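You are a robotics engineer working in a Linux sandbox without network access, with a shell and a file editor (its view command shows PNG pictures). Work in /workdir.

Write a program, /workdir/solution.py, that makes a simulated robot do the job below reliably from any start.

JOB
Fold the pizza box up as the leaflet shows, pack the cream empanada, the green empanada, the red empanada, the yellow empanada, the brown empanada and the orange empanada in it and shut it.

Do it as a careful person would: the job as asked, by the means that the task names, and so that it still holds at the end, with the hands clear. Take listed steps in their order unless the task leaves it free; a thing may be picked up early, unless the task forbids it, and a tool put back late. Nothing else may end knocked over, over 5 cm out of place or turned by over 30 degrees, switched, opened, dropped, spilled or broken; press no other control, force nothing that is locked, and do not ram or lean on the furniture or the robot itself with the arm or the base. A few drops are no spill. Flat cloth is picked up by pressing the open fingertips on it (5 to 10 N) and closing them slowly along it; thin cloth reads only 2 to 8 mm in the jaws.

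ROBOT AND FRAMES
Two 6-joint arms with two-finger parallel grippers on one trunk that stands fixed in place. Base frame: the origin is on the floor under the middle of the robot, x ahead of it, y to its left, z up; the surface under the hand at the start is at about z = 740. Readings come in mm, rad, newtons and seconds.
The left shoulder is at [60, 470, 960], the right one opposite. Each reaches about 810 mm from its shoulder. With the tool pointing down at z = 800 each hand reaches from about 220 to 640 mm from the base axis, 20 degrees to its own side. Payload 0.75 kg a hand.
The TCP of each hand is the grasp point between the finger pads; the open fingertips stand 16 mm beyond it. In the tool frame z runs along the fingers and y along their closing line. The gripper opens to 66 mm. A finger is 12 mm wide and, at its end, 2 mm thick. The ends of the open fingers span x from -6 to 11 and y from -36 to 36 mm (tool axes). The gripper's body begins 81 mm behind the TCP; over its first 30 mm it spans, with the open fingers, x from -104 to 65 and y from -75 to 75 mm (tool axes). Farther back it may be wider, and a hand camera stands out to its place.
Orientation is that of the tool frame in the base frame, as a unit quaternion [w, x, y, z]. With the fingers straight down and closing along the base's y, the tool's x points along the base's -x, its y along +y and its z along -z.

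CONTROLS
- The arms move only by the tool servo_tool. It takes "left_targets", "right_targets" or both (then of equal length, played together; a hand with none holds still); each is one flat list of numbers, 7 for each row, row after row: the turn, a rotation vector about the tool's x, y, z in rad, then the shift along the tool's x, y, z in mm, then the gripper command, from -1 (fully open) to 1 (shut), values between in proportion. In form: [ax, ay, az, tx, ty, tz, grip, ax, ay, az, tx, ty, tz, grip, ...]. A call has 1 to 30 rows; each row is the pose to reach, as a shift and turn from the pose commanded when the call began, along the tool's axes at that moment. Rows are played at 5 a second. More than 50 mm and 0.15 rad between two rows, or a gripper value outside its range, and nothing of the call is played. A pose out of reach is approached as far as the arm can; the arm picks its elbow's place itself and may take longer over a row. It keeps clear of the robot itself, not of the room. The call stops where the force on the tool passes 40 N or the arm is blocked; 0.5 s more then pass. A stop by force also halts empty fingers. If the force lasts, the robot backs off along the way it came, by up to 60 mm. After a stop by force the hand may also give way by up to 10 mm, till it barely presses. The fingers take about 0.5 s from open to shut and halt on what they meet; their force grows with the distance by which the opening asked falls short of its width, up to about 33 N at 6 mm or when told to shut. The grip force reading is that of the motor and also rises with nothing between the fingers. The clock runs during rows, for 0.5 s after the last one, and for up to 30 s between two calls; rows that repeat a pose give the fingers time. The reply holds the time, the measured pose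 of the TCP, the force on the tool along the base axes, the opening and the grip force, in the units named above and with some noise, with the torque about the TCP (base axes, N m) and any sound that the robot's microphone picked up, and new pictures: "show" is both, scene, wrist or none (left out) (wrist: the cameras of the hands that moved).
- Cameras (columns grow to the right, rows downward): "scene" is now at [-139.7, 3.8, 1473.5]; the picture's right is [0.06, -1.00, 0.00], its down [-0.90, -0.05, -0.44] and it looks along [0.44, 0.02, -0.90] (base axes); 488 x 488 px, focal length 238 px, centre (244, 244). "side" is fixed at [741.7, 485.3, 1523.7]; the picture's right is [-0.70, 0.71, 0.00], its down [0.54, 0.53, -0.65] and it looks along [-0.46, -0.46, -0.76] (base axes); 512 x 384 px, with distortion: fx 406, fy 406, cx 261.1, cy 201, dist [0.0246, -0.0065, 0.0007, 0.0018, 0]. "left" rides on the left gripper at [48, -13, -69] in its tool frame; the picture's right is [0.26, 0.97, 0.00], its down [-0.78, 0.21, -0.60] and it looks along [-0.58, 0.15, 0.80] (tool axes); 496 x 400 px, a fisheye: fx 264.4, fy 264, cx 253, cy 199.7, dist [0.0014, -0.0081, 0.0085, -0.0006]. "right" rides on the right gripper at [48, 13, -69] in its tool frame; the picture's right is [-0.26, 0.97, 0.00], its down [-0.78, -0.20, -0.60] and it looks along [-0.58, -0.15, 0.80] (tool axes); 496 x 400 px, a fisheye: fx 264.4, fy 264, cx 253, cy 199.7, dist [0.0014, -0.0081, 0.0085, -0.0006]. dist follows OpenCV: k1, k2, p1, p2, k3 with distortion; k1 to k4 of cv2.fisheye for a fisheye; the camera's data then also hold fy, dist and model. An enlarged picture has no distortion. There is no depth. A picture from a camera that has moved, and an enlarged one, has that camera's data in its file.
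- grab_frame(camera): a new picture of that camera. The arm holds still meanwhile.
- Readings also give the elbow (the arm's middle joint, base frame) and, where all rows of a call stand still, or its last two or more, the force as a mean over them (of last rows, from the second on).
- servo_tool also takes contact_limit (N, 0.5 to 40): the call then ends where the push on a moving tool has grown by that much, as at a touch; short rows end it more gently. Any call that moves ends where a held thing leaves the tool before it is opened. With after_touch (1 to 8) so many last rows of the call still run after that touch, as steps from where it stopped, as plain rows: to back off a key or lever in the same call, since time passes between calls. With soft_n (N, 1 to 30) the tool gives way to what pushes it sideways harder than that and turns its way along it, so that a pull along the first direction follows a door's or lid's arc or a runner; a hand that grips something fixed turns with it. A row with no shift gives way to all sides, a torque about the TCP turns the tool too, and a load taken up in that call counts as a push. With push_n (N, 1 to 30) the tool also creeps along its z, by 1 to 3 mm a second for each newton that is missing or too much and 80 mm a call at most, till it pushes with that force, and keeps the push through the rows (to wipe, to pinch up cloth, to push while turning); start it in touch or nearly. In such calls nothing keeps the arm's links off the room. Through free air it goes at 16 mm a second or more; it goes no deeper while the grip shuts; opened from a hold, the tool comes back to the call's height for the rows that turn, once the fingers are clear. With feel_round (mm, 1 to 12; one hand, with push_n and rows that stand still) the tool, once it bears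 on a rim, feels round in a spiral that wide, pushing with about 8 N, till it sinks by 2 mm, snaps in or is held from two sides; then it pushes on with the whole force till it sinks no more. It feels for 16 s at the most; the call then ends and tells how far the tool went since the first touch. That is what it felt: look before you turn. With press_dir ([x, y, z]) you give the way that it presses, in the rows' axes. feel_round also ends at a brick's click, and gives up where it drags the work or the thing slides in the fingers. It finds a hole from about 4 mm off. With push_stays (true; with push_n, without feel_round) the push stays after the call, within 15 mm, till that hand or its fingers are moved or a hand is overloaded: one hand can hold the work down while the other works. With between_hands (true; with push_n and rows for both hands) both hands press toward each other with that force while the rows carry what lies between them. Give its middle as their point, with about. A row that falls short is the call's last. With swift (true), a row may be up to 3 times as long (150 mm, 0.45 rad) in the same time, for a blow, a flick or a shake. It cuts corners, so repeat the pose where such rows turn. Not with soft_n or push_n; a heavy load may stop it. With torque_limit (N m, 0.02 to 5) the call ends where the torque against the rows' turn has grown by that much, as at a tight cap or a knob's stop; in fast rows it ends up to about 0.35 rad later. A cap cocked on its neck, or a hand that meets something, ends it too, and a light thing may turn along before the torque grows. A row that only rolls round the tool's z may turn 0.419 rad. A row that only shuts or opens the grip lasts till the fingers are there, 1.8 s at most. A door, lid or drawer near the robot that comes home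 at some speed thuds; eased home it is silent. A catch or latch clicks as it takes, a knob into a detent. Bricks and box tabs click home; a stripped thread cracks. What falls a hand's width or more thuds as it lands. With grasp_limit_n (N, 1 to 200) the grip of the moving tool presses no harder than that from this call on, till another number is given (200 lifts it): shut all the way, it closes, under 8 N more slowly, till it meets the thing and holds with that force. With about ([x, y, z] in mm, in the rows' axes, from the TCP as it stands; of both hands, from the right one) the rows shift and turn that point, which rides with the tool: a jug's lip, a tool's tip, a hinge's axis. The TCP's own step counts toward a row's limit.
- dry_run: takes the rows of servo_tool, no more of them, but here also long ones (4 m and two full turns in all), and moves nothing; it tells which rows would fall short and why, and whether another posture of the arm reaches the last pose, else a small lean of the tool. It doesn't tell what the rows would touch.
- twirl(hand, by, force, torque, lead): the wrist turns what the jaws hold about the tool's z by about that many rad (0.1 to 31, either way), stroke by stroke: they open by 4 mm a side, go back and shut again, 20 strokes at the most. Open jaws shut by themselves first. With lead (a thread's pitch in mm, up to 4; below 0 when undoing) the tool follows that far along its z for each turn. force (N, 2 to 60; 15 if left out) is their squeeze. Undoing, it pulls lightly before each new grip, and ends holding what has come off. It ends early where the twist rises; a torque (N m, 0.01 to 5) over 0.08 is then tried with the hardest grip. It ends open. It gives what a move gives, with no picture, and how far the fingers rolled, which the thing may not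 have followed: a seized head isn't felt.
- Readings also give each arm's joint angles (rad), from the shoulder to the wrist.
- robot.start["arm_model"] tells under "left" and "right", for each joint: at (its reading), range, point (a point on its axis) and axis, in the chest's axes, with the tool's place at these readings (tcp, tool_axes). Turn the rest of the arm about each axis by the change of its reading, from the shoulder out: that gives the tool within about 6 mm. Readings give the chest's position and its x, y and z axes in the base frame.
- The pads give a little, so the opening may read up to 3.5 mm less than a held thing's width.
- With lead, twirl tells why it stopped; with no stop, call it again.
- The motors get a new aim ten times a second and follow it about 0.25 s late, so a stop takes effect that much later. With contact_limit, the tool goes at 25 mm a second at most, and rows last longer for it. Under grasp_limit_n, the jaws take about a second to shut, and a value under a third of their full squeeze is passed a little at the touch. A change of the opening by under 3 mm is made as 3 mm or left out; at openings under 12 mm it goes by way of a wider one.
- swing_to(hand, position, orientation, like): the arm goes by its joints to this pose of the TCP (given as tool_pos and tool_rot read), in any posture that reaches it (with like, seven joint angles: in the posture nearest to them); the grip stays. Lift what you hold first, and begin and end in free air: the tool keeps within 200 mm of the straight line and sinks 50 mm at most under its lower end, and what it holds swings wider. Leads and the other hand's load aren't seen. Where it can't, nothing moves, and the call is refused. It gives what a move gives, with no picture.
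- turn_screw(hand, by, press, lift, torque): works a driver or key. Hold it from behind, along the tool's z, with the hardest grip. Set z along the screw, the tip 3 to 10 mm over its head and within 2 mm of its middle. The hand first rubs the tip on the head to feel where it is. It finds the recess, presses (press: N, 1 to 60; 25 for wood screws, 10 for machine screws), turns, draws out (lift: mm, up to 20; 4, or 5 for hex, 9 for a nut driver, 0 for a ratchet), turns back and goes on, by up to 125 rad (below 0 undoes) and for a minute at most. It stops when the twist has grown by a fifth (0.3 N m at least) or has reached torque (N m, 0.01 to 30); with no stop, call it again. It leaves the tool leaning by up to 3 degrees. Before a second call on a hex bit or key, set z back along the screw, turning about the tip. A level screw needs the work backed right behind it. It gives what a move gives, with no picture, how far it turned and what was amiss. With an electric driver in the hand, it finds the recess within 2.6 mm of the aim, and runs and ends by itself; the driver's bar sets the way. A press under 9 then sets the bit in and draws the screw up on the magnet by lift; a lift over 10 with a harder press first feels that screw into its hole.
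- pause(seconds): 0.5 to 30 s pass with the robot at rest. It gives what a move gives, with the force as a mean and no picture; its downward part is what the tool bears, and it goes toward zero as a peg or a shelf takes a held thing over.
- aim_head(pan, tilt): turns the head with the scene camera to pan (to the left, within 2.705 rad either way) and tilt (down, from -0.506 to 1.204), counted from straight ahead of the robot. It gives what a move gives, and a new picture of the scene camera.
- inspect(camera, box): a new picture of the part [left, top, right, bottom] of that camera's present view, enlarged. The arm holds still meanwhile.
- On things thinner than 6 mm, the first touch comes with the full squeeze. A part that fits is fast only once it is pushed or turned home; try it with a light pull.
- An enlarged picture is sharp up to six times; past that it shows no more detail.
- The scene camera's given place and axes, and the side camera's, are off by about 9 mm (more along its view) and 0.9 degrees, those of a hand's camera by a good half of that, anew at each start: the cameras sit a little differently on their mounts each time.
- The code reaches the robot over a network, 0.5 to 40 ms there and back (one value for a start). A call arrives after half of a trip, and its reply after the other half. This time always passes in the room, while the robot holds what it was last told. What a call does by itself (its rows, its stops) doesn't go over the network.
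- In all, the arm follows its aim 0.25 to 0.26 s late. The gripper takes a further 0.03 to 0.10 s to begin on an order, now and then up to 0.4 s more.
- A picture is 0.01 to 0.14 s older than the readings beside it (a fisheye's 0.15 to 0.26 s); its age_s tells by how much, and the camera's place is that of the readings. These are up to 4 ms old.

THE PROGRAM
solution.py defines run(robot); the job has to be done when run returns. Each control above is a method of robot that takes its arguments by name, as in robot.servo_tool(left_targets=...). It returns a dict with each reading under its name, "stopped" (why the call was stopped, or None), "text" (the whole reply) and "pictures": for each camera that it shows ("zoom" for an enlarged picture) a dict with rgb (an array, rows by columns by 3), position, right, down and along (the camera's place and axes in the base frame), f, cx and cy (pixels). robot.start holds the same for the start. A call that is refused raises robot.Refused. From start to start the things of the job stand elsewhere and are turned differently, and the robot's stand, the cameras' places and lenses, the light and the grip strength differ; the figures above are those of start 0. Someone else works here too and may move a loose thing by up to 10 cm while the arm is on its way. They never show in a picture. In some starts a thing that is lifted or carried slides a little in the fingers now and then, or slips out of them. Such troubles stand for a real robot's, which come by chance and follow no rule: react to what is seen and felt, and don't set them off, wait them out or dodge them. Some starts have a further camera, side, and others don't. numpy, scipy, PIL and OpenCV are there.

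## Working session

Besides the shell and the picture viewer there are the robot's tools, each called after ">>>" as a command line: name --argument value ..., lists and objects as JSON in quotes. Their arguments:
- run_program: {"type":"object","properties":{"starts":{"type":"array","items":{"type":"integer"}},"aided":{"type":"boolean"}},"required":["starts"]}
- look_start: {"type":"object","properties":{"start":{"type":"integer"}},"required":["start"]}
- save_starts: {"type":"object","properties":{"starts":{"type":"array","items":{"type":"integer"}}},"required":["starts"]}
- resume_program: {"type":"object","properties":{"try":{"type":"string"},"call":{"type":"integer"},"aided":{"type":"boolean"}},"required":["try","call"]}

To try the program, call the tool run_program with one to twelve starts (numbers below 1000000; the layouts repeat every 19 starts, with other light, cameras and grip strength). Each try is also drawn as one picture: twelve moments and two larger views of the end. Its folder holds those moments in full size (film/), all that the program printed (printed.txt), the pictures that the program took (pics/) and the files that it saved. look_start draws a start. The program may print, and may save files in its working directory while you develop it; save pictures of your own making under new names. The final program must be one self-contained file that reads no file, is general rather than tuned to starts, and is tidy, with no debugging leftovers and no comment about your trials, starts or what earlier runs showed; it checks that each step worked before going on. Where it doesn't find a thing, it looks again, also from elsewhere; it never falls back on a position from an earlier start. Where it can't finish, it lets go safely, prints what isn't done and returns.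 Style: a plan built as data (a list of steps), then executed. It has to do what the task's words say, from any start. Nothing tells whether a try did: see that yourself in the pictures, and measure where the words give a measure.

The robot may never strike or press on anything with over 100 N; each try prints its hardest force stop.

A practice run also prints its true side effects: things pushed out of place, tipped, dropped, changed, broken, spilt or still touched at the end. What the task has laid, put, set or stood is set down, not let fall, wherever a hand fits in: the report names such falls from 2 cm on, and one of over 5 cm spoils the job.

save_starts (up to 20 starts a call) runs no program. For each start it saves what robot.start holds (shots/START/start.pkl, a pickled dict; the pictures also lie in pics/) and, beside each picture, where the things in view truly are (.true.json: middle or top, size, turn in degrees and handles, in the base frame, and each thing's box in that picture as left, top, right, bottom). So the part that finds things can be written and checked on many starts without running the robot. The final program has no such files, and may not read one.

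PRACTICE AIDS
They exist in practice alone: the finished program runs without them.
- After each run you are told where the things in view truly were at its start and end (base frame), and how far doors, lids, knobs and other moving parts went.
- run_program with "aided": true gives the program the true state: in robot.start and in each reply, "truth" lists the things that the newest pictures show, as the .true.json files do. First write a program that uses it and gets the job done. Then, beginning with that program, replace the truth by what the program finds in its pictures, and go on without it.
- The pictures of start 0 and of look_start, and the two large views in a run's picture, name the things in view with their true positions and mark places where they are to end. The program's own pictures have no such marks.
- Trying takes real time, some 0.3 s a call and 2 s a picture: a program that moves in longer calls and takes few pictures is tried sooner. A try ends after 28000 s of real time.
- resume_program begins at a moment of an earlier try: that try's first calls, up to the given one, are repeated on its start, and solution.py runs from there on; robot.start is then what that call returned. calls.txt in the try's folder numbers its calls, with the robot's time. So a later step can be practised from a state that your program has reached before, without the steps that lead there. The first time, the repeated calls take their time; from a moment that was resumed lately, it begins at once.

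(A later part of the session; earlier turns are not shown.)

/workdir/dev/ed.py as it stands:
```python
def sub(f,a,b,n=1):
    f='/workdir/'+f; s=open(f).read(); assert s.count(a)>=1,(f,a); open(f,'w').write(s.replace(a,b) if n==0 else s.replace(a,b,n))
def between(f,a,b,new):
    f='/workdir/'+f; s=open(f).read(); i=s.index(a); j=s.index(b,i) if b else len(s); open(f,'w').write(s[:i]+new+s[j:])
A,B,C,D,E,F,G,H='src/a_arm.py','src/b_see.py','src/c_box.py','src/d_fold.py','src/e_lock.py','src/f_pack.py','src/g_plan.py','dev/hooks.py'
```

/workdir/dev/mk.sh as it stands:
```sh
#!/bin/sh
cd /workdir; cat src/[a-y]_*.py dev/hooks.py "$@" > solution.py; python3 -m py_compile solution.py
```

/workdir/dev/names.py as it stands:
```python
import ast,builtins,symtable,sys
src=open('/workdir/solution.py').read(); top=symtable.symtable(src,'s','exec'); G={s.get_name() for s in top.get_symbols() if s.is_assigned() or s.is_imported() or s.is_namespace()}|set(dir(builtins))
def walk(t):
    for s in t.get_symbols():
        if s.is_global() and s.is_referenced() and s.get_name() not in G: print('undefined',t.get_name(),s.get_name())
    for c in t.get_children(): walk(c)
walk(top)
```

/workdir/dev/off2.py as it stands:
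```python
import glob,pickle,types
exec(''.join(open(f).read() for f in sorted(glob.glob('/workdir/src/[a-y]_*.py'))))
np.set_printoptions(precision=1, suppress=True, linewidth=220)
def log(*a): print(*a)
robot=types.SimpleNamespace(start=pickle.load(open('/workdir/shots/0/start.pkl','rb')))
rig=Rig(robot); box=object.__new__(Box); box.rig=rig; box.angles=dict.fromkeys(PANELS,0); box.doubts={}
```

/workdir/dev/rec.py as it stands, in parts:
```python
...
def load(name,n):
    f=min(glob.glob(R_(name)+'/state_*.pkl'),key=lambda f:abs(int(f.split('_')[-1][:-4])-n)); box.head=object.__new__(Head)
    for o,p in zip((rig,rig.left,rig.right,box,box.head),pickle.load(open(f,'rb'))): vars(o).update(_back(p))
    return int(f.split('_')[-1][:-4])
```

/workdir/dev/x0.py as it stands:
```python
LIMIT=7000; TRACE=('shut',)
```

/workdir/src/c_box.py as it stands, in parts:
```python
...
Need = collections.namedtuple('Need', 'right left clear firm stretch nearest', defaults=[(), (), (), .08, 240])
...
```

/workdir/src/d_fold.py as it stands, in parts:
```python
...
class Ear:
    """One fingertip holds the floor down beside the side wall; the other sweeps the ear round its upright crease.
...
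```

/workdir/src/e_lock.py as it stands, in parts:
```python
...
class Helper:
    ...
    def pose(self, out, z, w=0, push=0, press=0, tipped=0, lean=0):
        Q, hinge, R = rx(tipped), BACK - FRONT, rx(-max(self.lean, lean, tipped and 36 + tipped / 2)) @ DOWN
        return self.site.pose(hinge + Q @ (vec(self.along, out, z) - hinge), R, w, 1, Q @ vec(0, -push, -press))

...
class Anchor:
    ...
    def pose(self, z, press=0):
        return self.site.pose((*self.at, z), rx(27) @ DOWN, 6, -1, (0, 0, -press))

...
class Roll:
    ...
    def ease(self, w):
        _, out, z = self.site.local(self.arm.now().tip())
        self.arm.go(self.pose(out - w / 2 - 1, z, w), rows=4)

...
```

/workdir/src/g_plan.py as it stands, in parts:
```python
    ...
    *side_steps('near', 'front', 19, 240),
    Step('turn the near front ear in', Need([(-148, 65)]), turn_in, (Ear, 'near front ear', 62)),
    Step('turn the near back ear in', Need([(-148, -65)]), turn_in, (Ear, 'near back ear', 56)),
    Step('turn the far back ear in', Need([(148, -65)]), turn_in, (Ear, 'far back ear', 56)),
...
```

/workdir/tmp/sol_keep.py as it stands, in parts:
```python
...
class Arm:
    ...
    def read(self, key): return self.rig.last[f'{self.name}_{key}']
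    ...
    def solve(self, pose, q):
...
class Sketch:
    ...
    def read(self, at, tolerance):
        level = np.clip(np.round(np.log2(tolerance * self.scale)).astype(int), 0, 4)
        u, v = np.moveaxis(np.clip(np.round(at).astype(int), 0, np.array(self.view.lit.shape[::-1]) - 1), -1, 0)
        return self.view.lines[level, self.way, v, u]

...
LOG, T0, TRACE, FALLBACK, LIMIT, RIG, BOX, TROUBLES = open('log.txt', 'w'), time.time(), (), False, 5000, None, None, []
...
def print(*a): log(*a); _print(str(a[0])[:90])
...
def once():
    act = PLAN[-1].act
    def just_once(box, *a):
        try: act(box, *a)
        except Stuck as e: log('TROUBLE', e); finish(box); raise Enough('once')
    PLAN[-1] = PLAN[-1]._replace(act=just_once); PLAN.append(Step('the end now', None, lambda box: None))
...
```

```bash
cd /workdir; cat > tmp/o.py <<'E'
exec(open('/workdir/dev/rec.py').read())
load('145_start84',387)
f=Ear(box,'near back ear'); print(box.site.origin,f.inner,f.posture.round(2).tolist(), f.arm.ease([f.pose(*t) for t in f.SWEEP])[0], f.arm.limits.tolist())
q=f.posture
for t in f.SWEEP:
    q,_,ok=f.arm.solve(f.pose(*t),q); print(t,q.round(2).tolist(),ok)
E
python3 tmp/o.py
```

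```text
[ 460.5 -408.2  743. ] -1 [0.18, 0.32, 2.38, 2.57, -0.52, 1.82] 0.17853915920105168 [[-3.05433, 3.05433], [-1.81514, 1.22173], [0.03491, 3.10669], [-3.05433, 3.05433], [-1.8326, 2.19911], [-3.05433, 3.05433]]
(28, 66) [0.18, 0.32, 2.38, 2.57, -0.52, 1.82] True
(50, 66) [0.13, 0.29, 2.44, 2.4, -0.4, 1.56] True
(70, 66) [0.06, 0.28, 2.48, 2.29, -0.29, 1.27] True
(85, 60) [0.02, 0.28, 2.48, 2.29, -0.21, 0.97] True
(100, 50) [0.01, 0.33, 2.32, 2.85, -0.44, 0.14] True
(110, 39) [0.04, 0.38, 2.21, 2.88, -0.61, -0.02] True
(119, 28) [0.09, 0.43, 2.13, 2.84, -0.75, -0.11] True
(124, 18) [0.12, 0.43, 2.14, 2.82, -0.75, -0.15] True
(126, 9) [0.13, 0.42, 2.15, 2.81, -0.74, -0.16] True
```

```bash
cd /workdir; cat > tmp/e.py <<'E'
exec(open('dev/ed.py').read())
sub(G,"Need([(-148, 65)])","Need([(-148, 65)], nearest=270)")
sub(G,"Need([(-148, -65)])","Need([(-148, -65)], nearest=290)")
E
python3 tmp/e.py; python3 dev/plansim.py | cut -c1-200
cat > dev/x1.py <<'E'
RESUME=('145_start84',550); TRACE=('raise the front',)
def setup(robot):
    between('raise the front','raise the front'); once()
E
sh dev/mk.sh dev/x1.py; python3 dev/names.py
```

```text
 0  sns:(396,-124,-8)e0.12 rfwo:(324,-220,-8)L635 sbts:sd(372,-36,0)L494 moves 9
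 1  rfwo:(372,-228,0)L656 sbts:d(364,-44,0)L495 moves 7
 2  rfwo:d(340,-204,3)L618 sbts:d(340,-140,3)L561 moves 8
 3  rfwo:(388,-244,8)L673 sbts:d(372,-36,0)L494 moves 7
 4  rfwo:(364,-236,0)L660 sbts:d(364,-36,0)L489 moves 6
 5  rfwo:(364,-236,0)L660 sbts:sd(340,-60,4)L491 moves 7
 6  rfwo:d(356,-228,8)L644 sbts:sd(332,-140,4)L557 moves 12
 7  rfwo:d(356,-212,0)L635 sbts:sd(340,-108,4)L532 moves 10
 8  rfwo:sd(340,-324,4)L728 bbwu:d(356,-300,4)!19/0L712 sbts:sd(356,-284,-4)!27/0L703 moves 16
 9  rfwo:d(356,-212,0)L635 sbts:d(364,-44,0)L495 moves 8
10  rfwo:d(340,-204,0)L620 sbts:sd(340,-124,4)L546 moves 11
11  rfwo:(364,-236,-2)L662 sbts:d(364,-52,8)L495 moves 6
12  rfwo:(372,-228,0)L656 sbts:sd(340,-132,4)L553 moves 8
13  tnbei:dsd(364,-540,24)!17/0 rfwo:d(348,-220,0)L638 sbts:sd(332,-172,4)!7/0L585 moves 15
14  rfwo:d(340,-260,4)L669 bbwu:(356,-220,0)!8/0L642 sbts:d(332,-220,0)!15/0L631 moves 11
15  rfwo:(348,-236,-5)L657 sbts:sd(348,-60,4)L495 moves 7
16  rfwo:d(356,-228,8)L644 sbts:d(332,-132,4)L550 moves 9
17 none
18 none
```

>>> resume_program --try "145_start84" --call 550 --aided true

```text
start 84: the program ran to its end; ended at 865 s after 54 calls; force stops 0; side effects: none; picture: runs/146_start84/film.png
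truly, at the start (base frame, mm): pizza box middle [410.0, -341.0, 742.0], turned 173.0 degrees; empanada middle [356.0, 41.0, 756.0], turned -160.0 degrees; pizza box inside top [410.0, -343.0, 743.0], turned 173.0 degrees; empanada middle [451.0, 69.0, 755.0], turned -170.0 degrees; empanada middle [378.0, -34.0, 756.0], turned -167.0 degrees; empanada middle [473.0, -6.0, 756.0], turned -157.0 degrees; empanada middle [400.0, -109.0, 757.0], turned -159.0 degrees; empanada middle [494.0, -81.0, 757.0], turned -168.0 degrees; pizza box front wall middle [426.0, -211.0, 742.0], turned to 0.0 degrees (shut 90.0, open 0.0); pizza box left side middle [535.0, -356.0, 742.0], turned to -0.0 degrees (shut 90.0, open 0.0); pizza box right side middle [285.0, -326.0, 742.0], turned to 0.0 degrees (shut 90.0, open 0.0); pizza box back wall middle [395.0, -471.0, 742.0], turned to 0.0 degrees (shut 90.0, open 0.0); pizza box wall top middle [429.0, -184.0, 742.0], turned to -0.0 degrees (shut 90.0, open 0.0); pizza box left front ear middle [550.0, -224.0, 742.0], turned to -0.0 degrees (shut 90.0, open 0.0); pizza box inner wall middle [432.0, -157.0, 742.0], turned to -0.0 degrees (shut 90.0, open 0.0); pizza box right front ear middle [301.0, -195.0, 742.0], turned to -0.0 degrees (shut 90.0, open 0.0)
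truly, at the end (base frame, mm): pizza box middle [327.0, -318.0, 742.0], turned -175.0 degrees; empanada middle [359.0, 75.0, 754.0], turned -158.0 degrees; pizza box inside top [328.0, -320.0, 743.0], turned -175.0 degrees; empanada middle [453.0, 106.0, 754.0], turned -169.0 degrees; empanada middle [383.0, 0.0, 754.0], turned -165.0 degrees; empanada middle [476.0, 31.0, 754.0], turned -155.0 degrees; empanada middle [407.0, -74.0, 754.0], turned -157.0 degrees; empanada middle [500.0, -44.0, 754.0], turned -166.0 degrees; pizza box lid middle [350.0, -574.0, 741.0], turned to -0.0 degrees (shut 90.0, open 0.0); pizza box right lid wing middle [235.0, -587.0, 742.0], turned to 0.0 degrees (shut 90.0, open 0.0); pizza box lid flap middle [361.0, -694.0, 742.0], turned to 0.3 degrees (shut 90.0, open 0.0); pizza box right back ear middle [256.0, -439.0, 770.0], turned to 66.6 degrees (shut 90.0, open 0.0); pizza box back wall middle [339.0, -449.0, 742.0], turned to 0.0 degrees (shut 90.0, open 0.0); pizza box left lid wing middle [466.0, -567.0, 742.0], turned to 0.1 degrees (shut 90.0, open 0.0); pizza box left back ear middle [420.0, -424.0, 770.0], turned to 67.4 degrees (shut 90.0, open 0.0); right succulent trough middle [585.0, 485.0, 798.0], turned -90.0 degrees
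truly, parts that move: pizza box front wall turns from 90 (shut) to 0 (open) degrees: 0 at the start, -6 to 67.3 on the way, 30.4 at the end; pizza box left side turns from 90 (shut) to 0 (open) degrees: -0 at the start, -0 to 150.5 on the way, 76.9 at the end; pizza box right side turns from 90 (shut) to 0 (open) degrees: 0 at the start, -0.1 to 143.8 on the way, 78.7 at the end; pizza box back wall turns from 90 (shut) to 0 (open) degrees: 0 at the start, -5.9 to 3.2 on the way, 0 at the end; pizza box wall top turns from 90 (shut) to 0 (open) degrees: -0 at the start, -0.2 to 15.2 on the way, 2.3 at the end; pizza box left front ear turns from 90 (shut) to 0 (open) degrees: -0 at the start, -36 to 133.8 on the way, 67.5 at the end; pizza box inner wall turns from 90 (shut) to 0 (open) degrees: -0 at the start, -0.1 to 131.5 on the way, 76.5 at the end; pizza box right front ear turns from 90 (shut) to 0 (open) degrees: -0 at the start, -18.5 to 149.8 on the way, 76.7 at the end
0 troubles
```

```bash
cd /workdir; sh dev/mk.sh dev/x0.py; python3 dev/names.py
```

```text
(no output)
```

>>> run_program --starts '[66,68,69,70,71,72,74,75,76,80,83,92]' --aided true

```text
start 66: the program ran to its end; ended at 1155 s after 762 calls; force stops 1, the hardest at 40 N; side effects: none; picture: runs/147_start66/film.png
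truly, at the start (base frame, mm): pizza box middle [360.0, -299.0, 741.0], turned -151.0 degrees; empanada middle [499.0, 275.0, 754.0], turned 100.0 degrees; pizza box inside top [361.0, -300.0, 743.0], turned -151.0 degrees; empanada middle [509.0, 177.0, 754.0], turned 90.0 degrees; empanada middle [421.0, 267.0, 754.0], turned 93.0 degrees; empanada middle [431.0, 168.0, 754.0], turned 103.0 degrees; empanada middle [344.0, 258.0, 754.0], turned 101.0 degrees; empanada middle [354.0, 160.0, 754.0], turned 92.0 degrees; pizza box left front ear middle [405.0, -122.0, 741.0], turned to -0.0 degrees (shut 90.0, open 0.0); pizza box inner wall middle [269.0, -137.0, 741.0], turned to 0.0 degrees (shut 90.0, open 0.0); pizza box wall top middle [283.0, -161.0, 741.0], turned to 0.0 degrees (shut 90.0, open 0.0); pizza box front wall middle [296.0, -185.0, 741.0], turned to -0.0 degrees (shut 90.0, open 0.0); baking sheet middle [428.0, 218.0, 744.0], turned 96.0 degrees; pizza box left side middle [470.0, -237.0, 741.0], turned to 0.0 degrees (shut 90.0, open 0.0); pizza box right front ear middle [186.0, -245.0, 741.0], turned to -0.0 degrees (shut 90.0, open 0.0); pizza box right side middle [251.0, -360.0, 741.0], turned to 0.0 degrees (shut 90.0, open 0.0)
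truly, at the end (base frame, mm): pizza box middle [350.0, -242.0, 742.0], turned 179.0 degrees; empanada middle [499.0, 275.0, 754.0], turned 100.0 degrees; pizza box inside top [350.0, -244.0, 743.0], turned 179.0 degrees; empanada middle [509.0, 177.0, 754.0], turned 90.0 degrees; empanada middle [421.0, 267.0, 754.0], turned 93.0 degrees; empanada middle [431.0, 168.0, 754.0], turned 103.0 degrees; empanada middle [344.0, 258.0, 754.0], turned 101.0 degrees; empanada middle [354.0, 160.0, 754.0], turned 92.0 degrees; pizza box lid flap middle [346.0, -619.0, 742.0], turned to 0.1 degrees (shut 90.0, open 0.0); pizza box lid middle [347.0, -498.0, 741.0], turned to 0.0 degrees (shut 90.0, open 0.0); pizza box right lid wing middle [231.0, -500.0, 742.0], turned to 0.1 degrees (shut 90.0, open 0.0); baking sheet middle [428.0, 218.0, 744.0], turned 96.0 degrees; pizza box left lid wing middle [463.0, -503.0, 742.0], turned to 0.1 degrees (shut 90.0, open 0.0); pizza box right back ear middle [266.0, -354.0, 770.0], turned to 68.9 degrees (shut 90.0, open 0.0); pizza box back wall middle [348.0, -373.0, 742.0], turned to -0.0 degrees (shut 90.0, open 0.0); right succulent trough middle [535.0, 635.0, 798.0], turned -90.0 degrees
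truly, parts that move: pizza box left front ear turns from 90 (shut) to 0 (open) degrees: -0 at the start, -50.7 to 133.1 on the way, 68.5 at the end; pizza box inner wall turns from 90 (shut) to 0 (open) degrees: 0 at the start, 0 to 103.2 on the way, 58.1 at the end; pizza box wall top turns from 90 (shut) to 0 (open) degrees: 0 at the start, -22.1 to 16.3 on the way, -6.2 at the end; pizza box front wall turns from 90 (shut) to 0 (open) degrees: -0 at the start, -8.7 to 94.1 on the way, 39.5 at the end; pizza box left side turns from 90 (shut) to 0 (open) degrees: 0 at the start, -0.1 to 154.6 on the way, 74.3 at the end; pizza box right front ear turns from 90 (shut) to 0 (open) degrees: -0 at the start, -36.6 to 147.3 on the way, 75 at the end; pizza box right side turns from 90 (shut) to 0 (open) degrees: 0 at the start, -0.1 to 150.3 on the way, 77.5 at the end; pizza box right lid wing turns from 90 (shut) to 0 (open) degrees: 0 at the start, 0 to 0.1 on the way, 0.1 at the end
Stopped, because the fingers have missed the front wall. Not done: roll the front wall ove
4 troubles

start 68: the program ran to its end; ended at 1635 s after 1100 calls; force stops 0; side effects: none; picture: runs/147_start68/film.png
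truly, at the start (base frame, mm): pizza box middle [366.0, -149.0, 741.0], turned 178.0 degrees; empanada middle [599.0, 167.0, 754.0], turned 46.0 degrees; pizza box inside top [366.0, -151.0, 743.0], turned 178.0 degrees; empanada middle [526.0, 101.0, 754.0], turned 36.0 degrees; empanada middle [547.0, 225.0, 754.0], turned 39.0 degrees; empanada middle [473.0, 159.0, 754.0], turned 49.0 degrees; empanada middle [495.0, 283.0, 754.0], turned 47.0 degrees; empanada middle [422.0, 218.0, 754.0], turned 38.0 degrees; pizza box front wall middle [372.0, -19.0, 741.0], turned to -0.0 degrees (shut 90.0, open 0.0); pizza box wall top middle [373.0, 9.0, 741.0], turned to 0.0 degrees (shut 90.0, open 0.0); pizza box right side middle [240.0, -144.0, 741.0], turned to 0.0 degrees (shut 90.0, open 0.0); pizza box right front ear middle [246.0, -12.0, 741.0], turned to -0.0 degrees (shut 90.0, open 0.0); pizza box inner wall middle [374.0, 35.0, 741.0], turned to 0.0 degrees (shut 90.0, open 0.0); pizza box left side middle [491.0, -155.0, 741.0], turned to 0.0 degrees (shut 90.0, open 0.0); pizza box left front ear middle [497.0, -23.0, 741.0], turned to -0.0 degrees (shut 90.0, open 0.0); baking sheet middle [511.0, 191.0, 744.0], turned 42.0 degrees
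truly, at the end (base frame, mm): pizza box middle [360.0, -77.0, 741.0], turned -170.0 degrees; empanada middle [424.0, -120.0, 753.0], turned -66.0 degrees; pizza box inside top [360.0, -79.0, 743.0], turned -170.0 degrees; empanada middle [321.0, -131.0, 753.0], turned -70.0 degrees; empanada middle [369.0, -125.0, 753.0], turned -80.0 degrees; empanada middle [403.0, -28.0, 753.0], turned -82.0 degrees; empanada middle [352.0, -30.0, 753.0], turned 98.0 degrees; empanada middle [306.0, -45.0, 753.0], turned 97.0 degrees; right succulent trough middle [485.0, 635.0, 798.0], turned -90.0 degrees; baking sheet middle [514.0, 196.0, 744.0], turned 43.0 degrees; pizza box wall top middle [341.0, 25.0, 790.0], turned to 83.6 degrees (shut 90.0, open 0.0)
truly, parts that move: pizza box front wall turns from 90 (shut) to 0 (open) degrees: -0 at the start, -3.9 to 91.2 on the way, 89.5 at the end; pizza box wall top turns from 90 (shut) to 0 (open) degrees: 0 at the start, -1.4 to 85.3 on the way, 83.6 at the end; pizza box right side turns from 90 (shut) to 0 (open) degrees: 0 at the start, -0.1 to 142.3 on the way, 88.9 at the end; pizza box right front ear turns from 90 (shut) to 0 (open) degrees: -0 at the start, -17.9 to 147.2 on the way, 89.6 at the end; pizza box inner wall turns from 90 (shut) to 0 (open) degrees: 0 at the start, 0 to 138.1 on the way, 95.7 at the end; pizza box left side turns from 90 (shut) to 0 (open) degrees: 0 at the start, -0.1 to 159.9 on the way, 89.6 at the end; pizza box left front ear turns from 90 (shut) to 0 (open) degrees: -0 at the start, -75 to 137.6 on the way, 89.6 at the end; pizza box back wall turns from 90 (shut) to 0 (open) degrees: -0 at the start, -7.2 to 90.6 on the way, 87.5 at the end
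1 troubles

start 69: the program ran to its end; ended at 1717 s after 1137 calls; force stops 2, the hardest at 45 N; side effects: none; picture: runs/147_start69/film.png
truly, at the start (base frame, mm): pizza box middle [453.0, -266.0, 741.0], turned 166.0 degrees; empanada middle [552.0, 11.0, 754.0], turned -8.0 degrees; pizza box inside top [453.0, -268.0, 743.0], turned 166.0 degrees; empanada middle [455.0, 31.0, 754.0], turned -18.0 degrees; empanada middle [568.0, 88.0, 754.0], turned -15.0 degrees; empanada middle [471.0, 108.0, 754.0], turned -5.0 degrees; empanada middle [584.0, 164.0, 754.0], turned -7.0 degrees; empanada middle [487.0, 184.0, 754.0], turned -16.0 degrees; pizza box right side middle [331.0, -236.0, 741.0], turned to 0.0 degrees (shut 90.0, open 0.0); pizza box right front ear middle [363.0, -108.0, 741.0], turned to -0.0 degrees (shut 90.0, open 0.0); pizza box front wall middle [485.0, -139.0, 741.0], turned to -0.0 degrees (shut 90.0, open 0.0); pizza box wall top middle [491.0, -113.0, 741.0], turned to 0.0 degrees (shut 90.0, open 0.0); pizza box inner wall middle [498.0, -87.0, 741.0], turned to 0.0 degrees (shut 90.0, open 0.0); pizza box right back ear middle [300.0, -362.0, 741.0], turned to 0.0 degrees (shut 90.0, open 0.0); pizza box back wall middle [422.0, -393.0, 741.0], turned to -0.0 degrees (shut 90.0, open 0.0); pizza box left side middle [575.0, -297.0, 741.0], turned to 0.0 degrees (shut 90.0, open 0.0)
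truly, at the end (base frame, mm): pizza box middle [332.0, -151.0, 741.0], turned -176.0 degrees; empanada middle [384.0, -194.0, 753.0], turned 92.0 degrees; pizza box inside top [333.0, -152.0, 743.0], turned -176.0 degrees; empanada middle [285.0, -199.0, 753.0], turned 82.0 degrees; empanada middle [334.0, -196.0, 753.0], turned -84.0 degrees; empanada middle [382.0, -110.0, 753.0], turned -84.0 degrees; empanada middle [330.0, -110.0, 753.0], turned -84.0 degrees; empanada middle [280.0, -110.0, 753.0], turned 93.0 degrees; right succulent trough middle [635.0, 585.0, 798.0], turned -90.0 degrees
truly, parts that move: pizza box right side turns from 90 (shut) to 0 (open) degrees: 0 at the start, -0.1 to 151.9 on the way, 89.6 at the end; pizza box right front ear turns from 90 (shut) to 0 (open) degrees: -0 at the start, -41.9 to 148.3 on the way, 89.6 at the end; pizza box front wall turns from 90 (shut) to 0 (open) degrees: -0 at the start, -4 to 90.6 on the way, 89.4 at the end; pizza box wall top turns from 90 (shut) to 0 (open) degrees: 0 at the start, -0.1 to 91.1 on the way, 88.9 at the end; pizza box inner wall turns from 90 (shut) to 0 (open) degrees: 0 at the start, 0 to 123.3 on the way, 90.4 at the end; pizza box right back ear turns from 90 (shut) to 0 (open) degrees: 0 at the start, -42.4 to 172 on the way, 89.4 at the end; pizza box back wall turns from 90 (shut) to 0 (open) degrees: -0 at the start, -10.4 to 90.5 on the way, 87.5 at the end; pizza box left side turns from 90 (shut) to 0 (open) degrees: 0 at the start, -0.1 to 160.6 on the way, 89.6 at the end
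0 troubles

start 70: the program ran to its end; ended at 1689 s after 1108 calls; force stops 9, the hardest at 47 N; side effects: pz box flap is still touched; picture: runs/147_start70/film.png
truly, at the start (base frame, mm): pizza box middle [342.0, -364.0, 741.0], turned 163.0 degrees; empanada middle [469.0, 148.0, 754.0], turned 176.0 degrees; pizza box inside top [342.0, -365.0, 743.0], turned 163.0 degrees; empanada middle [566.0, 135.0, 754.0], turned 166.0 degrees; empanada middle [458.0, 71.0, 754.0], turned 169.0 degrees; empanada middle [556.0, 57.0, 754.0], turned 179.0 degrees; empanada middle [447.0, -6.0, 754.0], turned 177.0 degrees; empanada middle [545.0, -20.0, 754.0], turned 168.0 degrees; pizza box front wall middle [380.0, -238.0, 741.0], turned to -0.0 degrees (shut 90.0, open 0.0); pizza box wall top middle [388.0, -212.0, 741.0], turned to 0.0 degrees (shut 90.0, open 0.0); baking sheet middle [507.0, 66.0, 744.0], turned 172.0 degrees; pizza box inner wall middle [395.0, -186.0, 741.0], turned to 0.0 degrees (shut 90.0, open 0.0); pizza box left front ear middle [500.0, -273.0, 741.0], turned to -0.0 degrees (shut 90.0, open 0.0); pizza box leaflet middle [618.0, -408.0, 873.0], turned -97.0 degrees; pizza box right front ear middle [260.0, -201.0, 741.0], turned to -0.0 degrees (shut 90.0, open 0.0); pizza box left side middle [462.0, -400.0, 741.0], turned to 0.0 degrees (shut 90.0, open 0.0)
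truly, at the end (base frame, mm): pizza box middle [324.0, -172.0, 742.0], turned 170.0 degrees; empanada middle [480.0, 159.0, 754.0], turned 173.0 degrees; pizza box inside top [324.0, -173.0, 744.0], turned 170.0 degrees; empanada middle [577.0, 140.0, 754.0], turned 163.0 degrees; empanada middle [465.0, 83.0, 754.0], turned 166.0 degrees; empanada middle [562.0, 64.0, 754.0], turned 176.0 degrees; empanada middle [450.0, 6.0, 754.0], turned 174.0 degrees; empanada middle [547.0, -13.0, 754.0], turned 165.0 degrees; pizza box lid flap middle [260.0, -541.0, 772.0], turned to 0.9 degrees (shut 90.0, open 0.0); right succulent trough middle [485.0, 535.0, 798.0], turned -90.0 degrees; pizza box left lid wing middle [394.0, -445.0, 763.0], turned to 0.2 degrees (shut 90.0, open 0.0); pizza box lid middle [281.0, -422.0, 763.0], turned to -12.4 degrees (shut 90.0, open 0.0); pizza box right lid wing middle [166.0, -405.0, 763.0], turned to 0.1 degrees (shut 90.0, open 0.0); pizza box back wall middle [302.0, -300.0, 748.0], turned to 17.0 degrees (shut 90.0, open 0.0); pizza box left back ear middle [380.0, -288.0, 765.0], turned to 87.1 degrees (shut 90.0, open 0.0); pizza box leaflet middle [636.0, -415.0, 873.0], turned -99.0 degrees
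truly, parts that move: pizza box front wall turns from 90 (shut) to 0 (open) degrees: -0 at the start, -6.9 to 91.8 on the way, 89.5 at the end; pizza box wall top turns from 90 (shut) to 0 (open) degrees: 0 at the start, -0.2 to 83.2 on the way, 80.5 at the end; pizza box inner wall turns from 90 (shut) to 0 (open) degrees: 0 at the start, -0.5 to 128.9 on the way, 98.5 at the end; pizza box left front ear turns from 90 (shut) to 0 (open) degrees: -0 at the start, -73.1 to 144.6 on the way, 89.6 at the end; pizza box right front ear turns from 90 (shut) to 0 (open) degrees: -0 at the start, -28.7 to 141.7 on the way, 89.6 at the end; pizza box left side turns from 90 (shut) to 0 (open) degrees: 0 at the start, 0 to 159.3 on the way, 90.6 at the end; pizza box lid turns from 90 (shut) to 0 (open) degrees: 0 at the start, -14 to 1.7 on the way, -12.4 at the end; pizza box left lid wing turns from 90 (shut) to 0 (open) degrees: 0 at the start, 0 to 0.3 on the way, 0.2 at the end
Stopped, because the back crease has not given. Not done: bend the back wall up; bend the 
6 troubles

start 71: the program ran to its end; ended at 1180 s after 805 calls; force stops 2, the hardest at 45 N; side effects: none; picture: runs/147_start71/film.png
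truly, at the start (base frame, mm): pizza box middle [379.0, -256.0, 742.0], turned 167.0 degrees; empanada middle [325.0, 106.0, 756.0], turned -159.0 degrees; pizza box inside top [379.0, -258.0, 743.0], turned 167.0 degrees; empanada middle [419.0, 134.0, 755.0], turned -169.0 degrees; empanada middle [347.0, 31.0, 757.0], turned -166.0 degrees; empanada middle [442.0, 59.0, 756.0], turned -156.0 degrees; empanada middle [369.0, -44.0, 757.0], turned -158.0 degrees; empanada middle [464.0, -16.0, 757.0], turned -167.0 degrees; baking sheet middle [394.0, 46.0, 746.0], turned -163.0 degrees; pizza box left side middle [502.0, -285.0, 742.0], turned to -0.0 degrees (shut 90.0, open 0.0); pizza box left back ear middle [471.0, -412.0, 742.0], turned to 0.0 degrees (shut 90.0, open 0.0); pizza box back wall middle [349.0, -384.0, 742.0], turned to 0.0 degrees (shut 90.0, open 0.0); pizza box inner wall middle [422.0, -76.0, 742.0], turned to -0.0 degrees (shut 90.0, open 0.0); pizza box right front ear middle [288.0, -99.0, 742.0], turned to -0.0 degrees (shut 90.0, open 0.0); pizza box wall top middle [416.0, -102.0, 742.0], turned to -0.0 degrees (shut 90.0, open 0.0); pizza box front wall middle [409.0, -129.0, 742.0], turned to 0.0 degrees (shut 90.0, open 0.0)
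truly, at the end (base frame, mm): pizza box middle [350.0, -230.0, 741.0], turned -177.0 degrees; empanada middle [325.0, 112.0, 754.0], turned -160.0 degrees; pizza box inside top [350.0, -231.0, 743.0], turned -177.0 degrees; empanada middle [420.0, 139.0, 754.0], turned -171.0 degrees; empanada middle [346.0, 37.0, 754.0], turned -167.0 degrees; empanada middle [441.0, 64.0, 754.0], turned -158.0 degrees; empanada middle [367.0, -38.0, 754.0], turned -159.0 degrees; empanada middle [461.0, -11.0, 754.0], turned -169.0 degrees; pizza box lid flap middle [369.0, -605.0, 770.0], turned to 0.8 degrees (shut 90.0, open 0.0); pizza box right lid wing middle [248.0, -494.0, 759.0], turned to 0.0 degrees (shut 90.0, open 0.0); pizza box lid middle [363.0, -485.0, 759.0], turned to -4.1 degrees (shut 90.0, open 0.0); pizza box left lid wing middle [479.0, -482.0, 759.0], turned to -0.3 degrees (shut 90.0, open 0.0); right succulent trough middle [585.0, 535.0, 798.0], turned -90.0 degrees; pizza box right back ear middle [281.0, -335.0, 766.0], turned to 93.3 degrees (shut 90.0, open 0.0); pizza box back wall middle [357.0, -360.0, 745.0], turned to 9.4 degrees (shut 90.0, open 0.0); pizza box left back ear middle [431.0, -332.0, 766.0], turned to 83.0 degrees (shut 90.0, open 0.0)
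truly, parts that move: pizza box left side turns from 90 (shut) to 0 (open) degrees: -0 at the start, -0 to 148 on the way, 88.9 at the end; pizza box left back ear turns from 90 (shut) to 0 (open) degrees: 0 at the start, -28.2 to 162.4 on the way, 83 at the end; pizza box back wall turns from 90 (shut) to 0 (open) degrees: 0 at the start, -6.9 to 54.1 on the way, 9.4 at the end; pizza box inner wall turns from 90 (shut) to 0 (open) degrees: -0 at the start, -0 to 134.8 on the way, 97.3 at the end; pizza box right front ear turns from 90 (shut) to 0 (open) degrees: -0 at the start, -25.2 to 153.1 on the way, 89.6 at the end; pizza box wall top turns from 90 (shut) to 0 (open) degrees: -0 at the start, -0.2 to 83.3 on the way, 81.8 at the end; pizza box front wall turns from 90 (shut) to 0 (open) degrees: 0 at the start, -6.5 to 90.6 on the way, 89.5 at the end; pizza box left front ear turns from 90 (shut) to 0 (open) degrees: -0 at the start, -27.8 to 134.8 on the way, 89.6 at the end
Stopped, because the far wing is out of reach. Not done: bend the far wing up; fold the fa
4 troubles

start 72: the program ran to its end; ended at 1648 s after 1090 calls; force stops 1, the hardest at 40 N; side effects: none; picture: runs/147_start72/film.png
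truly, at the start (base frame, mm): pizza box middle [461.0, -187.0, 741.0], turned 173.0 degrees; empanada middle [414.0, 131.0, 754.0], turned -107.0 degrees; pizza box inside top [461.0, -189.0, 743.0], turned 173.0 degrees; empanada middle [449.0, 223.0, 754.0], turned -117.0 degrees; empanada middle [487.0, 104.0, 754.0], turned -114.0 degrees; empanada middle [522.0, 196.0, 754.0], turned -104.0 degrees; empanada middle [560.0, 76.0, 754.0], turned -106.0 degrees; empanada middle [595.0, 169.0, 754.0], turned -115.0 degrees; pizza box right front ear middle [352.0, -41.0, 741.0], turned to -0.0 degrees (shut 90.0, open 0.0); pizza box right side middle [337.0, -173.0, 741.0], turned to 0.0 degrees (shut 90.0, open 0.0); pizza box front wall middle [476.0, -57.0, 741.0], turned to -0.0 degrees (shut 90.0, open 0.0); pizza box wall top middle [479.0, -30.0, 741.0], turned to 0.0 degrees (shut 90.0, open 0.0); pizza box inner wall middle [482.0, -3.0, 741.0], turned to 0.0 degrees (shut 90.0, open 0.0); pizza box right back ear middle [322.0, -302.0, 741.0], turned to 0.0 degrees (shut 90.0, open 0.0); pizza box back wall middle [447.0, -317.0, 741.0], turned to -0.0 degrees (shut 90.0, open 0.0); baking sheet middle [503.0, 150.0, 744.0], turned -111.0 degrees
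truly, at the end (base frame, mm): pizza box middle [344.0, -76.0, 741.0], turned -174.0 degrees; empanada middle [405.0, -114.0, 753.0], turned -84.0 degrees; pizza box inside top [344.0, -78.0, 743.0], turned -174.0 degrees; empanada middle [299.0, -125.0, 753.0], turned -83.0 degrees; empanada middle [350.0, -119.0, 753.0], turned -84.0 degrees; empanada middle [392.0, -34.0, 753.0], turned -84.0 degrees; empanada middle [344.0, -36.0, 753.0], turned -89.0 degrees; empanada middle [292.0, -43.0, 753.0], turned -94.0 degrees; baking sheet middle [508.0, 156.0, 744.0], turned -108.0 degrees; right succulent trough middle [585.0, 635.0, 798.0], turned -90.0 degrees; pizza box wall top middle [333.0, 27.0, 790.0], turned to 82.2 degrees (shut 90.0, open 0.0)
truly, parts that move: pizza box right front ear turns from 90 (shut) to 0 (open) degrees: -0 at the start, -22.1 to 141.5 on the way, 89.6 at the end; pizza box right side turns from 90 (shut) to 0 (open) degrees: 0 at the start, -0.1 to 143.5 on the way, 89.6 at the end; pizza box front wall turns from 90 (shut) to 0 (open) degrees: -0 at the start, -10.7 to 92.6 on the way, 89.5 at the end; pizza box wall top turns from 90 (shut) to 0 (open) degrees: 0 at the start, -0.1 to 82.8 on the way, 82.2 at the end; pizza box inner wall turns from 90 (shut) to 0 (open) degrees: 0 at the start, 0 to 131 on the way, 96.9 at the end; pizza box right back ear turns from 90 (shut) to 0 (open) degrees: 0 at the start, -20.5 to 172 on the way, 89.4 at the end; pizza box back wall turns from 90 (shut) to 0 (open) degrees: -0 at the start, -1.1 to 90.6 on the way, 87.5 at the end; pizza box left front ear turns from 90 (shut) to 0 (open) degrees: -0 at the start, -69.9 to 137.3 on the way, 89.6 at the end
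0 troubles

start 74: the program ran to its end; ended at 1534 s after 993 calls; force stops 1, the hardest at 42 N; side effects: none; picture: runs/147_start74/film.png
truly, at the start (base frame, mm): pizza box middle [407.0, -245.0, 741.0], turned 175.0 degrees; empanada middle [455.0, 90.0, 754.0], turned -120.0 degrees; pizza box inside top [407.0, -247.0, 743.0], turned 175.0 degrees; empanada middle [510.0, 172.0, 754.0], turned -130.0 degrees; empanada middle [520.0, 47.0, 754.0], turned -127.0 degrees; empanada middle [575.0, 129.0, 754.0], turned -117.0 degrees; empanada middle [584.0, 3.0, 754.0], turned -119.0 degrees; empanada middle [639.0, 85.0, 754.0], turned -128.0 degrees; pizza box front wall middle [419.0, -115.0, 741.0], turned to -0.0 degrees (shut 90.0, open 0.0); pizza box wall top middle [421.0, -88.0, 741.0], turned to 0.0 degrees (shut 90.0, open 0.0); pizza box inner wall middle [423.0, -61.0, 741.0], turned to 0.0 degrees (shut 90.0, open 0.0); pizza box right front ear middle [294.0, -102.0, 741.0], turned to -0.0 degrees (shut 90.0, open 0.0); pizza box right side middle [282.0, -234.0, 741.0], turned to 0.0 degrees (shut 90.0, open 0.0); pizza box left front ear middle [544.0, -125.0, 741.0], turned to -0.0 degrees (shut 90.0, open 0.0); pizza box left side middle [532.0, -257.0, 741.0], turned to 0.0 degrees (shut 90.0, open 0.0); pizza box back wall middle [395.0, -376.0, 741.0], turned to -0.0 degrees (shut 90.0, open 0.0)
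truly, at the end (base frame, mm): pizza box middle [345.0, -75.0, 741.0], turned -176.0 degrees; empanada middle [401.0, -112.0, 753.0], turned -83.0 degrees; pizza box inside top [345.0, -77.0, 743.0], turned -176.0 degrees; empanada middle [302.0, -121.0, 753.0], turned -83.0 degrees; empanada middle [352.0, -121.0, 753.0], turned -100.0 degrees; empanada middle [397.0, -36.0, 753.0], turned -96.0 degrees; empanada middle [618.0, 32.0, 754.0], turned -111.0 degrees; empanada middle [661.0, 121.0, 754.0], turned -120.0 degrees; pizza box lid flap middle [368.0, -417.0, 856.0], turned to 57.0 degrees (shut 90.0, open 0.0); pizza box right lid wing middle [265.0, -322.0, 817.0], turned to 92.4 degrees (shut 90.0, open 0.0); pizza box lid middle [361.0, -319.0, 799.0], turned to -1.5 degrees (shut 90.0, open 0.0); right succulent trough middle [635.0, 535.0, 798.0], turned -90.0 degrees; pizza box left lid wing middle [457.0, -309.0, 817.0], turned to 92.3 degrees (shut 90.0, open 0.0); pizza box wall top middle [338.0, 28.0, 790.0], turned to 80.9 degrees (shut 90.0, open 0.0)
truly, parts that move: pizza box front wall turns from 90 (shut) to 0 (open) degrees: -0 at the start, -10.2 to 90.6 on the way, 89.5 at the end; pizza box wall top turns from 90 (shut) to 0 (open) degrees: 0 at the start, -0.4 to 82.7 on the way, 80.9 at the end; pizza box inner wall turns from 90 (shut) to 0 (open) degrees: 0 at the start, 0 to 137.2 on the way, 98.2 at the end; pizza box right front ear turns from 90 (shut) to 0 (open) degrees: -0 at the start, -60.5 to 146.1 on the way, 89.6 at the end; pizza box right side turns from 90 (shut) to 0 (open) degrees: 0 at the start, -0.1 to 155.9 on the way, 88.8 at the end; pizza box left front ear turns from 90 (shut) to 0 (open) degrees: -0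 at the start, -69.4 to 138.1 on the way, 89.6 at the end; pizza box left side turns from 90 (shut) to 0 (open) degrees: 0 at the start, -0.1 to 158.2 on the way, 88.7 at the end; pizza box back wall turns from 90 (shut) to 0 (open) degrees: -0 at the start, -3.3 to 69.1 on the way, 23.5 at the end
Stopped, because the brown empanada is out of reach. Not done: pack the brown empanada; pa
4 troubles

start 75: the program ran to its end; ended at 1465 s after 971 calls; force stops 0; side effects: none; picture: runs/147_start75/film.png
truly, at the start (base frame, mm): pizza box middle [383.0, -314.0, 741.0], turned 170.0 degrees; empanada middle [460.0, 176.0, 754.0], turned 135.0 degrees; pizza box inside top [383.0, -316.0, 743.0], turned 170.0 degrees; empanada middle [524.0, 101.0, 754.0], turned 125.0 degrees; empanada middle [401.0, 126.0, 754.0], turned 128.0 degrees; empanada middle [465.0, 50.0, 754.0], turned 138.0 degrees; empanada middle [341.0, 75.0, 754.0], turned 136.0 degrees; empanada middle [405.0, 0.0, 754.0], turned 127.0 degrees; baking sheet middle [434.0, 89.0, 744.0], turned 131.0 degrees; pizza box front wall middle [405.0, -185.0, 741.0], turned to -0.0 degrees (shut 90.0, open 0.0); pizza box wall top middle [410.0, -158.0, 741.0], turned to 0.0 degrees (shut 90.0, open 0.0); pizza box inner wall middle [414.0, -132.0, 741.0], turned to 0.0 degrees (shut 90.0, open 0.0); pizza box left front ear middle [529.0, -205.0, 741.0], turned to -0.0 degrees (shut 90.0, open 0.0); pizza box left side middle [507.0, -336.0, 741.0], turned to 0.0 degrees (shut 90.0, open 0.0); pizza box right front ear middle [282.0, -162.0, 741.0], turned to -0.0 degrees (shut 90.0, open 0.0); pizza box right side middle [259.0, -293.0, 741.0], turned to 0.0 degrees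 (shut 90.0, open 0.0)
truly, at the end (base frame, mm): pizza box middle [336.0, -185.0, 741.0], turned -175.0 degrees; empanada middle [447.0, 171.0, 754.0], turned 135.0 degrees; pizza box inside top [336.0, -186.0, 743.0], turned -175.0 degrees; empanada middle [524.0, 103.0, 754.0], turned 124.0 degrees; empanada middle [401.0, 128.0, 754.0], turned 127.0 degrees; empanada middle [465.0, 52.0, 754.0], turned 137.0 degrees; empanada middle [342.0, 77.0, 754.0], turned 135.0 degrees; empanada middle [405.0, 2.0, 754.0], turned 126.0 degrees; pizza box lid flap middle [368.0, -535.0, 838.0], turned to 52.4 degrees (shut 90.0, open 0.0); pizza box right lid wing middle [262.0, -439.0, 808.0], turned to 90.1 degrees (shut 90.0, open 0.0); right succulent trough middle [485.0, 535.0, 798.0], turned -90.0 degrees; pizza box lid middle [359.0, -432.0, 789.0], turned to -1.8 degrees (shut 90.0, open 0.0); pizza box left lid wing middle [454.0, -421.0, 808.0], turned to 92.0 degrees (shut 90.0, open 0.0); pizza box back wall middle [348.0, -314.0, 750.0], turned to 19.5 degrees (shut 90.0, open 0.0); pizza box right back ear middle [270.0, -293.0, 766.0], turned to 94.0 degrees (shut 90.0, open 0.0); baking sheet middle [434.0, 91.0, 744.0], turned 130.0 degrees
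truly, parts that move: pizza box front wall turns from 90 (shut) to 0 (open) degrees: -0 at the start, -7.8 to 90.6 on the way, 89.4 at the end; pizza box wall top turns from 90 (shut) to 0 (open) degrees: 0 at the start, -0.2 to 89.8 on the way, 88.3 at the end; pizza box inner wall turns from 90 (shut) to 0 (open) degrees: 0 at the start, 0 to 126.1 on the way, 90.9 at the end; pizza box left front ear turns from 90 (shut) to 0 (open) degrees: -0 at the start, -77 to 138.6 on the way, 89.6 at the end; pizza box left side turns from 90 (shut) to 0 (open) degrees: 0 at the start, -0.1 to 160.2 on the way, 90.7 at the end; pizza box right front ear turns from 90 (shut) to 0 (open) degrees: -0 at the start, -29.3 to 140.7 on the way, 89.6 at the end; pizza box right side turns from 90 (shut) to 0 (open) degrees: 0 at the start, -0.1 to 148.4 on the way, 89.1 at the end; pizza box lid turns from 90 (shut) to 0 (open) degrees: 0 at the start, -3.7 to 5.5 on the way, -1.8 at the end
Stopped, because the cream empanada has slipped. Not done: pack the cream empanada; pack t
5 troubles

start 76: the program ran to its end; ended at 1764 s after 1202 calls; force stops 1, the hardest at 40 N; side effects: none; picture: runs/147_start76/film.png
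truly, at the start (base frame, mm): pizza box middle [362.0, -110.0, 741.0], turned 172.0 degrees; empanada middle [316.0, 323.0, 754.0], turned -170.0 degrees; pizza box inside top [362.0, -112.0, 743.0], turned 172.0 degrees; empanada middle [414.0, 334.0, 754.0], turned -180.0 degrees; empanada middle [324.0, 246.0, 754.0], turned -177.0 degrees; empanada middle [422.0, 256.0, 754.0], turned -167.0 degrees; empanada middle [332.0, 168.0, 754.0], turned -169.0 degrees; empanada middle [430.0, 178.0, 754.0], turned -178.0 degrees; baking sheet middle [373.0, 252.0, 744.0], turned -174.0 degrees; pizza box right front ear middle [256.0, 39.0, 741.0], turned to -0.0 degrees (shut 90.0, open 0.0); pizza box front wall middle [380.0, 19.0, 741.0], turned to -0.0 degrees (shut 90.0, open 0.0); pizza box wall top middle [384.0, 47.0, 741.0], turned to 0.0 degrees (shut 90.0, open 0.0); pizza box right side middle [238.0, -92.0, 741.0], turned to 0.0 degrees (shut 90.0, open 0.0); pizza box inner wall middle [388.0, 73.0, 741.0], turned to 0.0 degrees (shut 90.0, open 0.0); right succulent trough middle [485.0, 685.0, 798.0], turned -90.0 degrees; pizza box left front ear middle [505.0, 3.0, 741.0], turned to -0.0 degrees (shut 90.0, open 0.0)
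truly, at the end (base frame, mm): pizza box middle [381.0, -108.0, 741.0], turned 178.0 degrees; empanada middle [435.0, -151.0, 753.0], turned 87.0 degrees; pizza box inside top [381.0, -109.0, 743.0], turned 178.0 degrees; empanada middle [326.0, -142.0, 753.0], turned 84.0 degrees; empanada middle [377.0, -144.0, 753.0], turned -95.0 degrees; empanada middle [431.0, -57.0, 753.0], turned -91.0 degrees; empanada middle [380.0, -58.0, 753.0], turned -93.0 degrees; empanada middle [329.0, -49.0, 753.0], turned -90.0 degrees; baking sheet middle [371.0, 260.0, 744.0], turned -177.0 degrees; right succulent trough middle [485.0, 685.0, 798.0], turned -90.0 degrees
truly, parts that move: pizza box right front ear turns from 90 (shut) to 0 (open) degrees: -0 at the start, -15.6 to 145.1 on the way, 89.6 at the end; pizza box front wall turns from 90 (shut) to 0 (open) degrees: -0 at the start, -7.4 to 92.1 on the way, 89.6 at the end; pizza box wall top turns from 90 (shut) to 0 (open) degrees: 0 at the start, -0.1 to 81.5 on the way, 80.6 at the end; pizza box right side turns from 90 (shut) to 0 (open) degrees: 0 at the start, -0.1 to 142.3 on the way, 90.1 at the end; pizza box inner wall turns from 90 (shut) to 0 (open) degrees: 0 at the start, 0 to 134 on the way, 99.8 at the end; pizza box left front ear turns from 90 (shut) to 0 (open) degrees: -0 at the start, -46.3 to 136.5 on the way, 89.6 at the end; pizza box right back ear turns from 90 (shut) to 0 (open) degrees: 0 at the start, -13.6 to 172 on the way, 89.5 at the end; pizza box lid flap turns from 90 (shut) to 0 (open) degrees: 0 at the start, 0 to 103.6 on the way, 83.8 at the end
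Stopped, because the lid does not come down. Not done: shut the lid.
4 troubles

start 80: the program ran to its end; ended at 1449 s after 936 calls; force stops 1, the hardest at 40 N; side effects: none; picture: runs/147_start80/film.png
truly, at the start (base frame, mm): pizza box middle [359.0, -200.0, 741.0], turned 179.0 degrees; empanada middle [427.0, 194.0, 754.0], turned -91.0 degrees; pizza box inside top [359.0, -201.0, 743.0], turned 179.0 degrees; empanada middle [436.0, 292.0, 754.0], turned -101.0 degrees; empanada middle [505.0, 187.0, 754.0], turned -98.0 degrees; empanada middle [514.0, 285.0, 754.0], turned -88.0 degrees; empanada middle [582.0, 180.0, 754.0], turned -90.0 degrees; empanada middle [592.0, 278.0, 754.0], turned -99.0 degrees; pizza box wall top middle [360.0, -42.0, 741.0], turned to 0.0 degrees (shut 90.0, open 0.0); pizza box inner wall middle [360.0, -15.0, 741.0], turned to 0.0 degrees (shut 90.0, open 0.0); pizza box front wall middle [360.0, -69.0, 741.0], turned to -0.0 degrees (shut 90.0, open 0.0); pizza box right front ear middle [234.0, -66.0, 741.0], turned to -0.0 degrees (shut 90.0, open 0.0); baking sheet middle [508.0, 236.0, 744.0], turned -95.0 degrees; pizza box left front ear middle [485.0, -68.0, 741.0], turned to -0.0 degrees (shut 90.0, open 0.0); pizza box right side middle [233.0, -199.0, 741.0], turned to 0.0 degrees (shut 90.0, open 0.0); pizza box left side middle [484.0, -201.0, 741.0], turned to 0.0 degrees (shut 90.0, open 0.0)
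truly, at the end (base frame, mm): pizza box middle [334.0, -51.0, 741.0], turned -163.0 degrees; empanada middle [427.0, 195.0, 754.0], turned -92.0 degrees; pizza box inside top [335.0, -53.0, 743.0], turned -163.0 degrees; empanada middle [437.0, 293.0, 754.0], turned -102.0 degrees; empanada middle [505.0, 187.0, 754.0], turned -99.0 degrees; empanada middle [514.0, 286.0, 754.0], turned -89.0 degrees; empanada middle [582.0, 180.0, 754.0], turned -91.0 degrees; empanada middle [592.0, 278.0, 754.0], turned -100.0 degrees; pizza box lid flap middle [441.0, -390.0, 823.0], turned to 61.1 degrees (shut 90.0, open 0.0); baking sheet middle [508.0, 237.0, 744.0], turned -96.0 degrees; pizza box right lid wing middle [317.0, -319.0, 799.0], turned to 90.2 degrees (shut 90.0, open 0.0); pizza box left front ear middle [373.0, 69.0, 766.0], turned to 89.6 degrees (shut 90.0, open 0.0); pizza box wall top middle [303.0, 47.0, 790.0], turned to 81.4 degrees (shut 90.0, open 0.0); pizza box lid middle [410.0, -291.0, 780.0], turned to -1.6 degrees (shut 90.0, open 0.0); pizza box front wall middle [302.0, 50.0, 766.0], turned to 89.5 degrees (shut 90.0, open 0.0); pizza box inner wall middle [305.0, 44.0, 767.0], turned to 97.6 degrees (shut 90.0, open 0.0)
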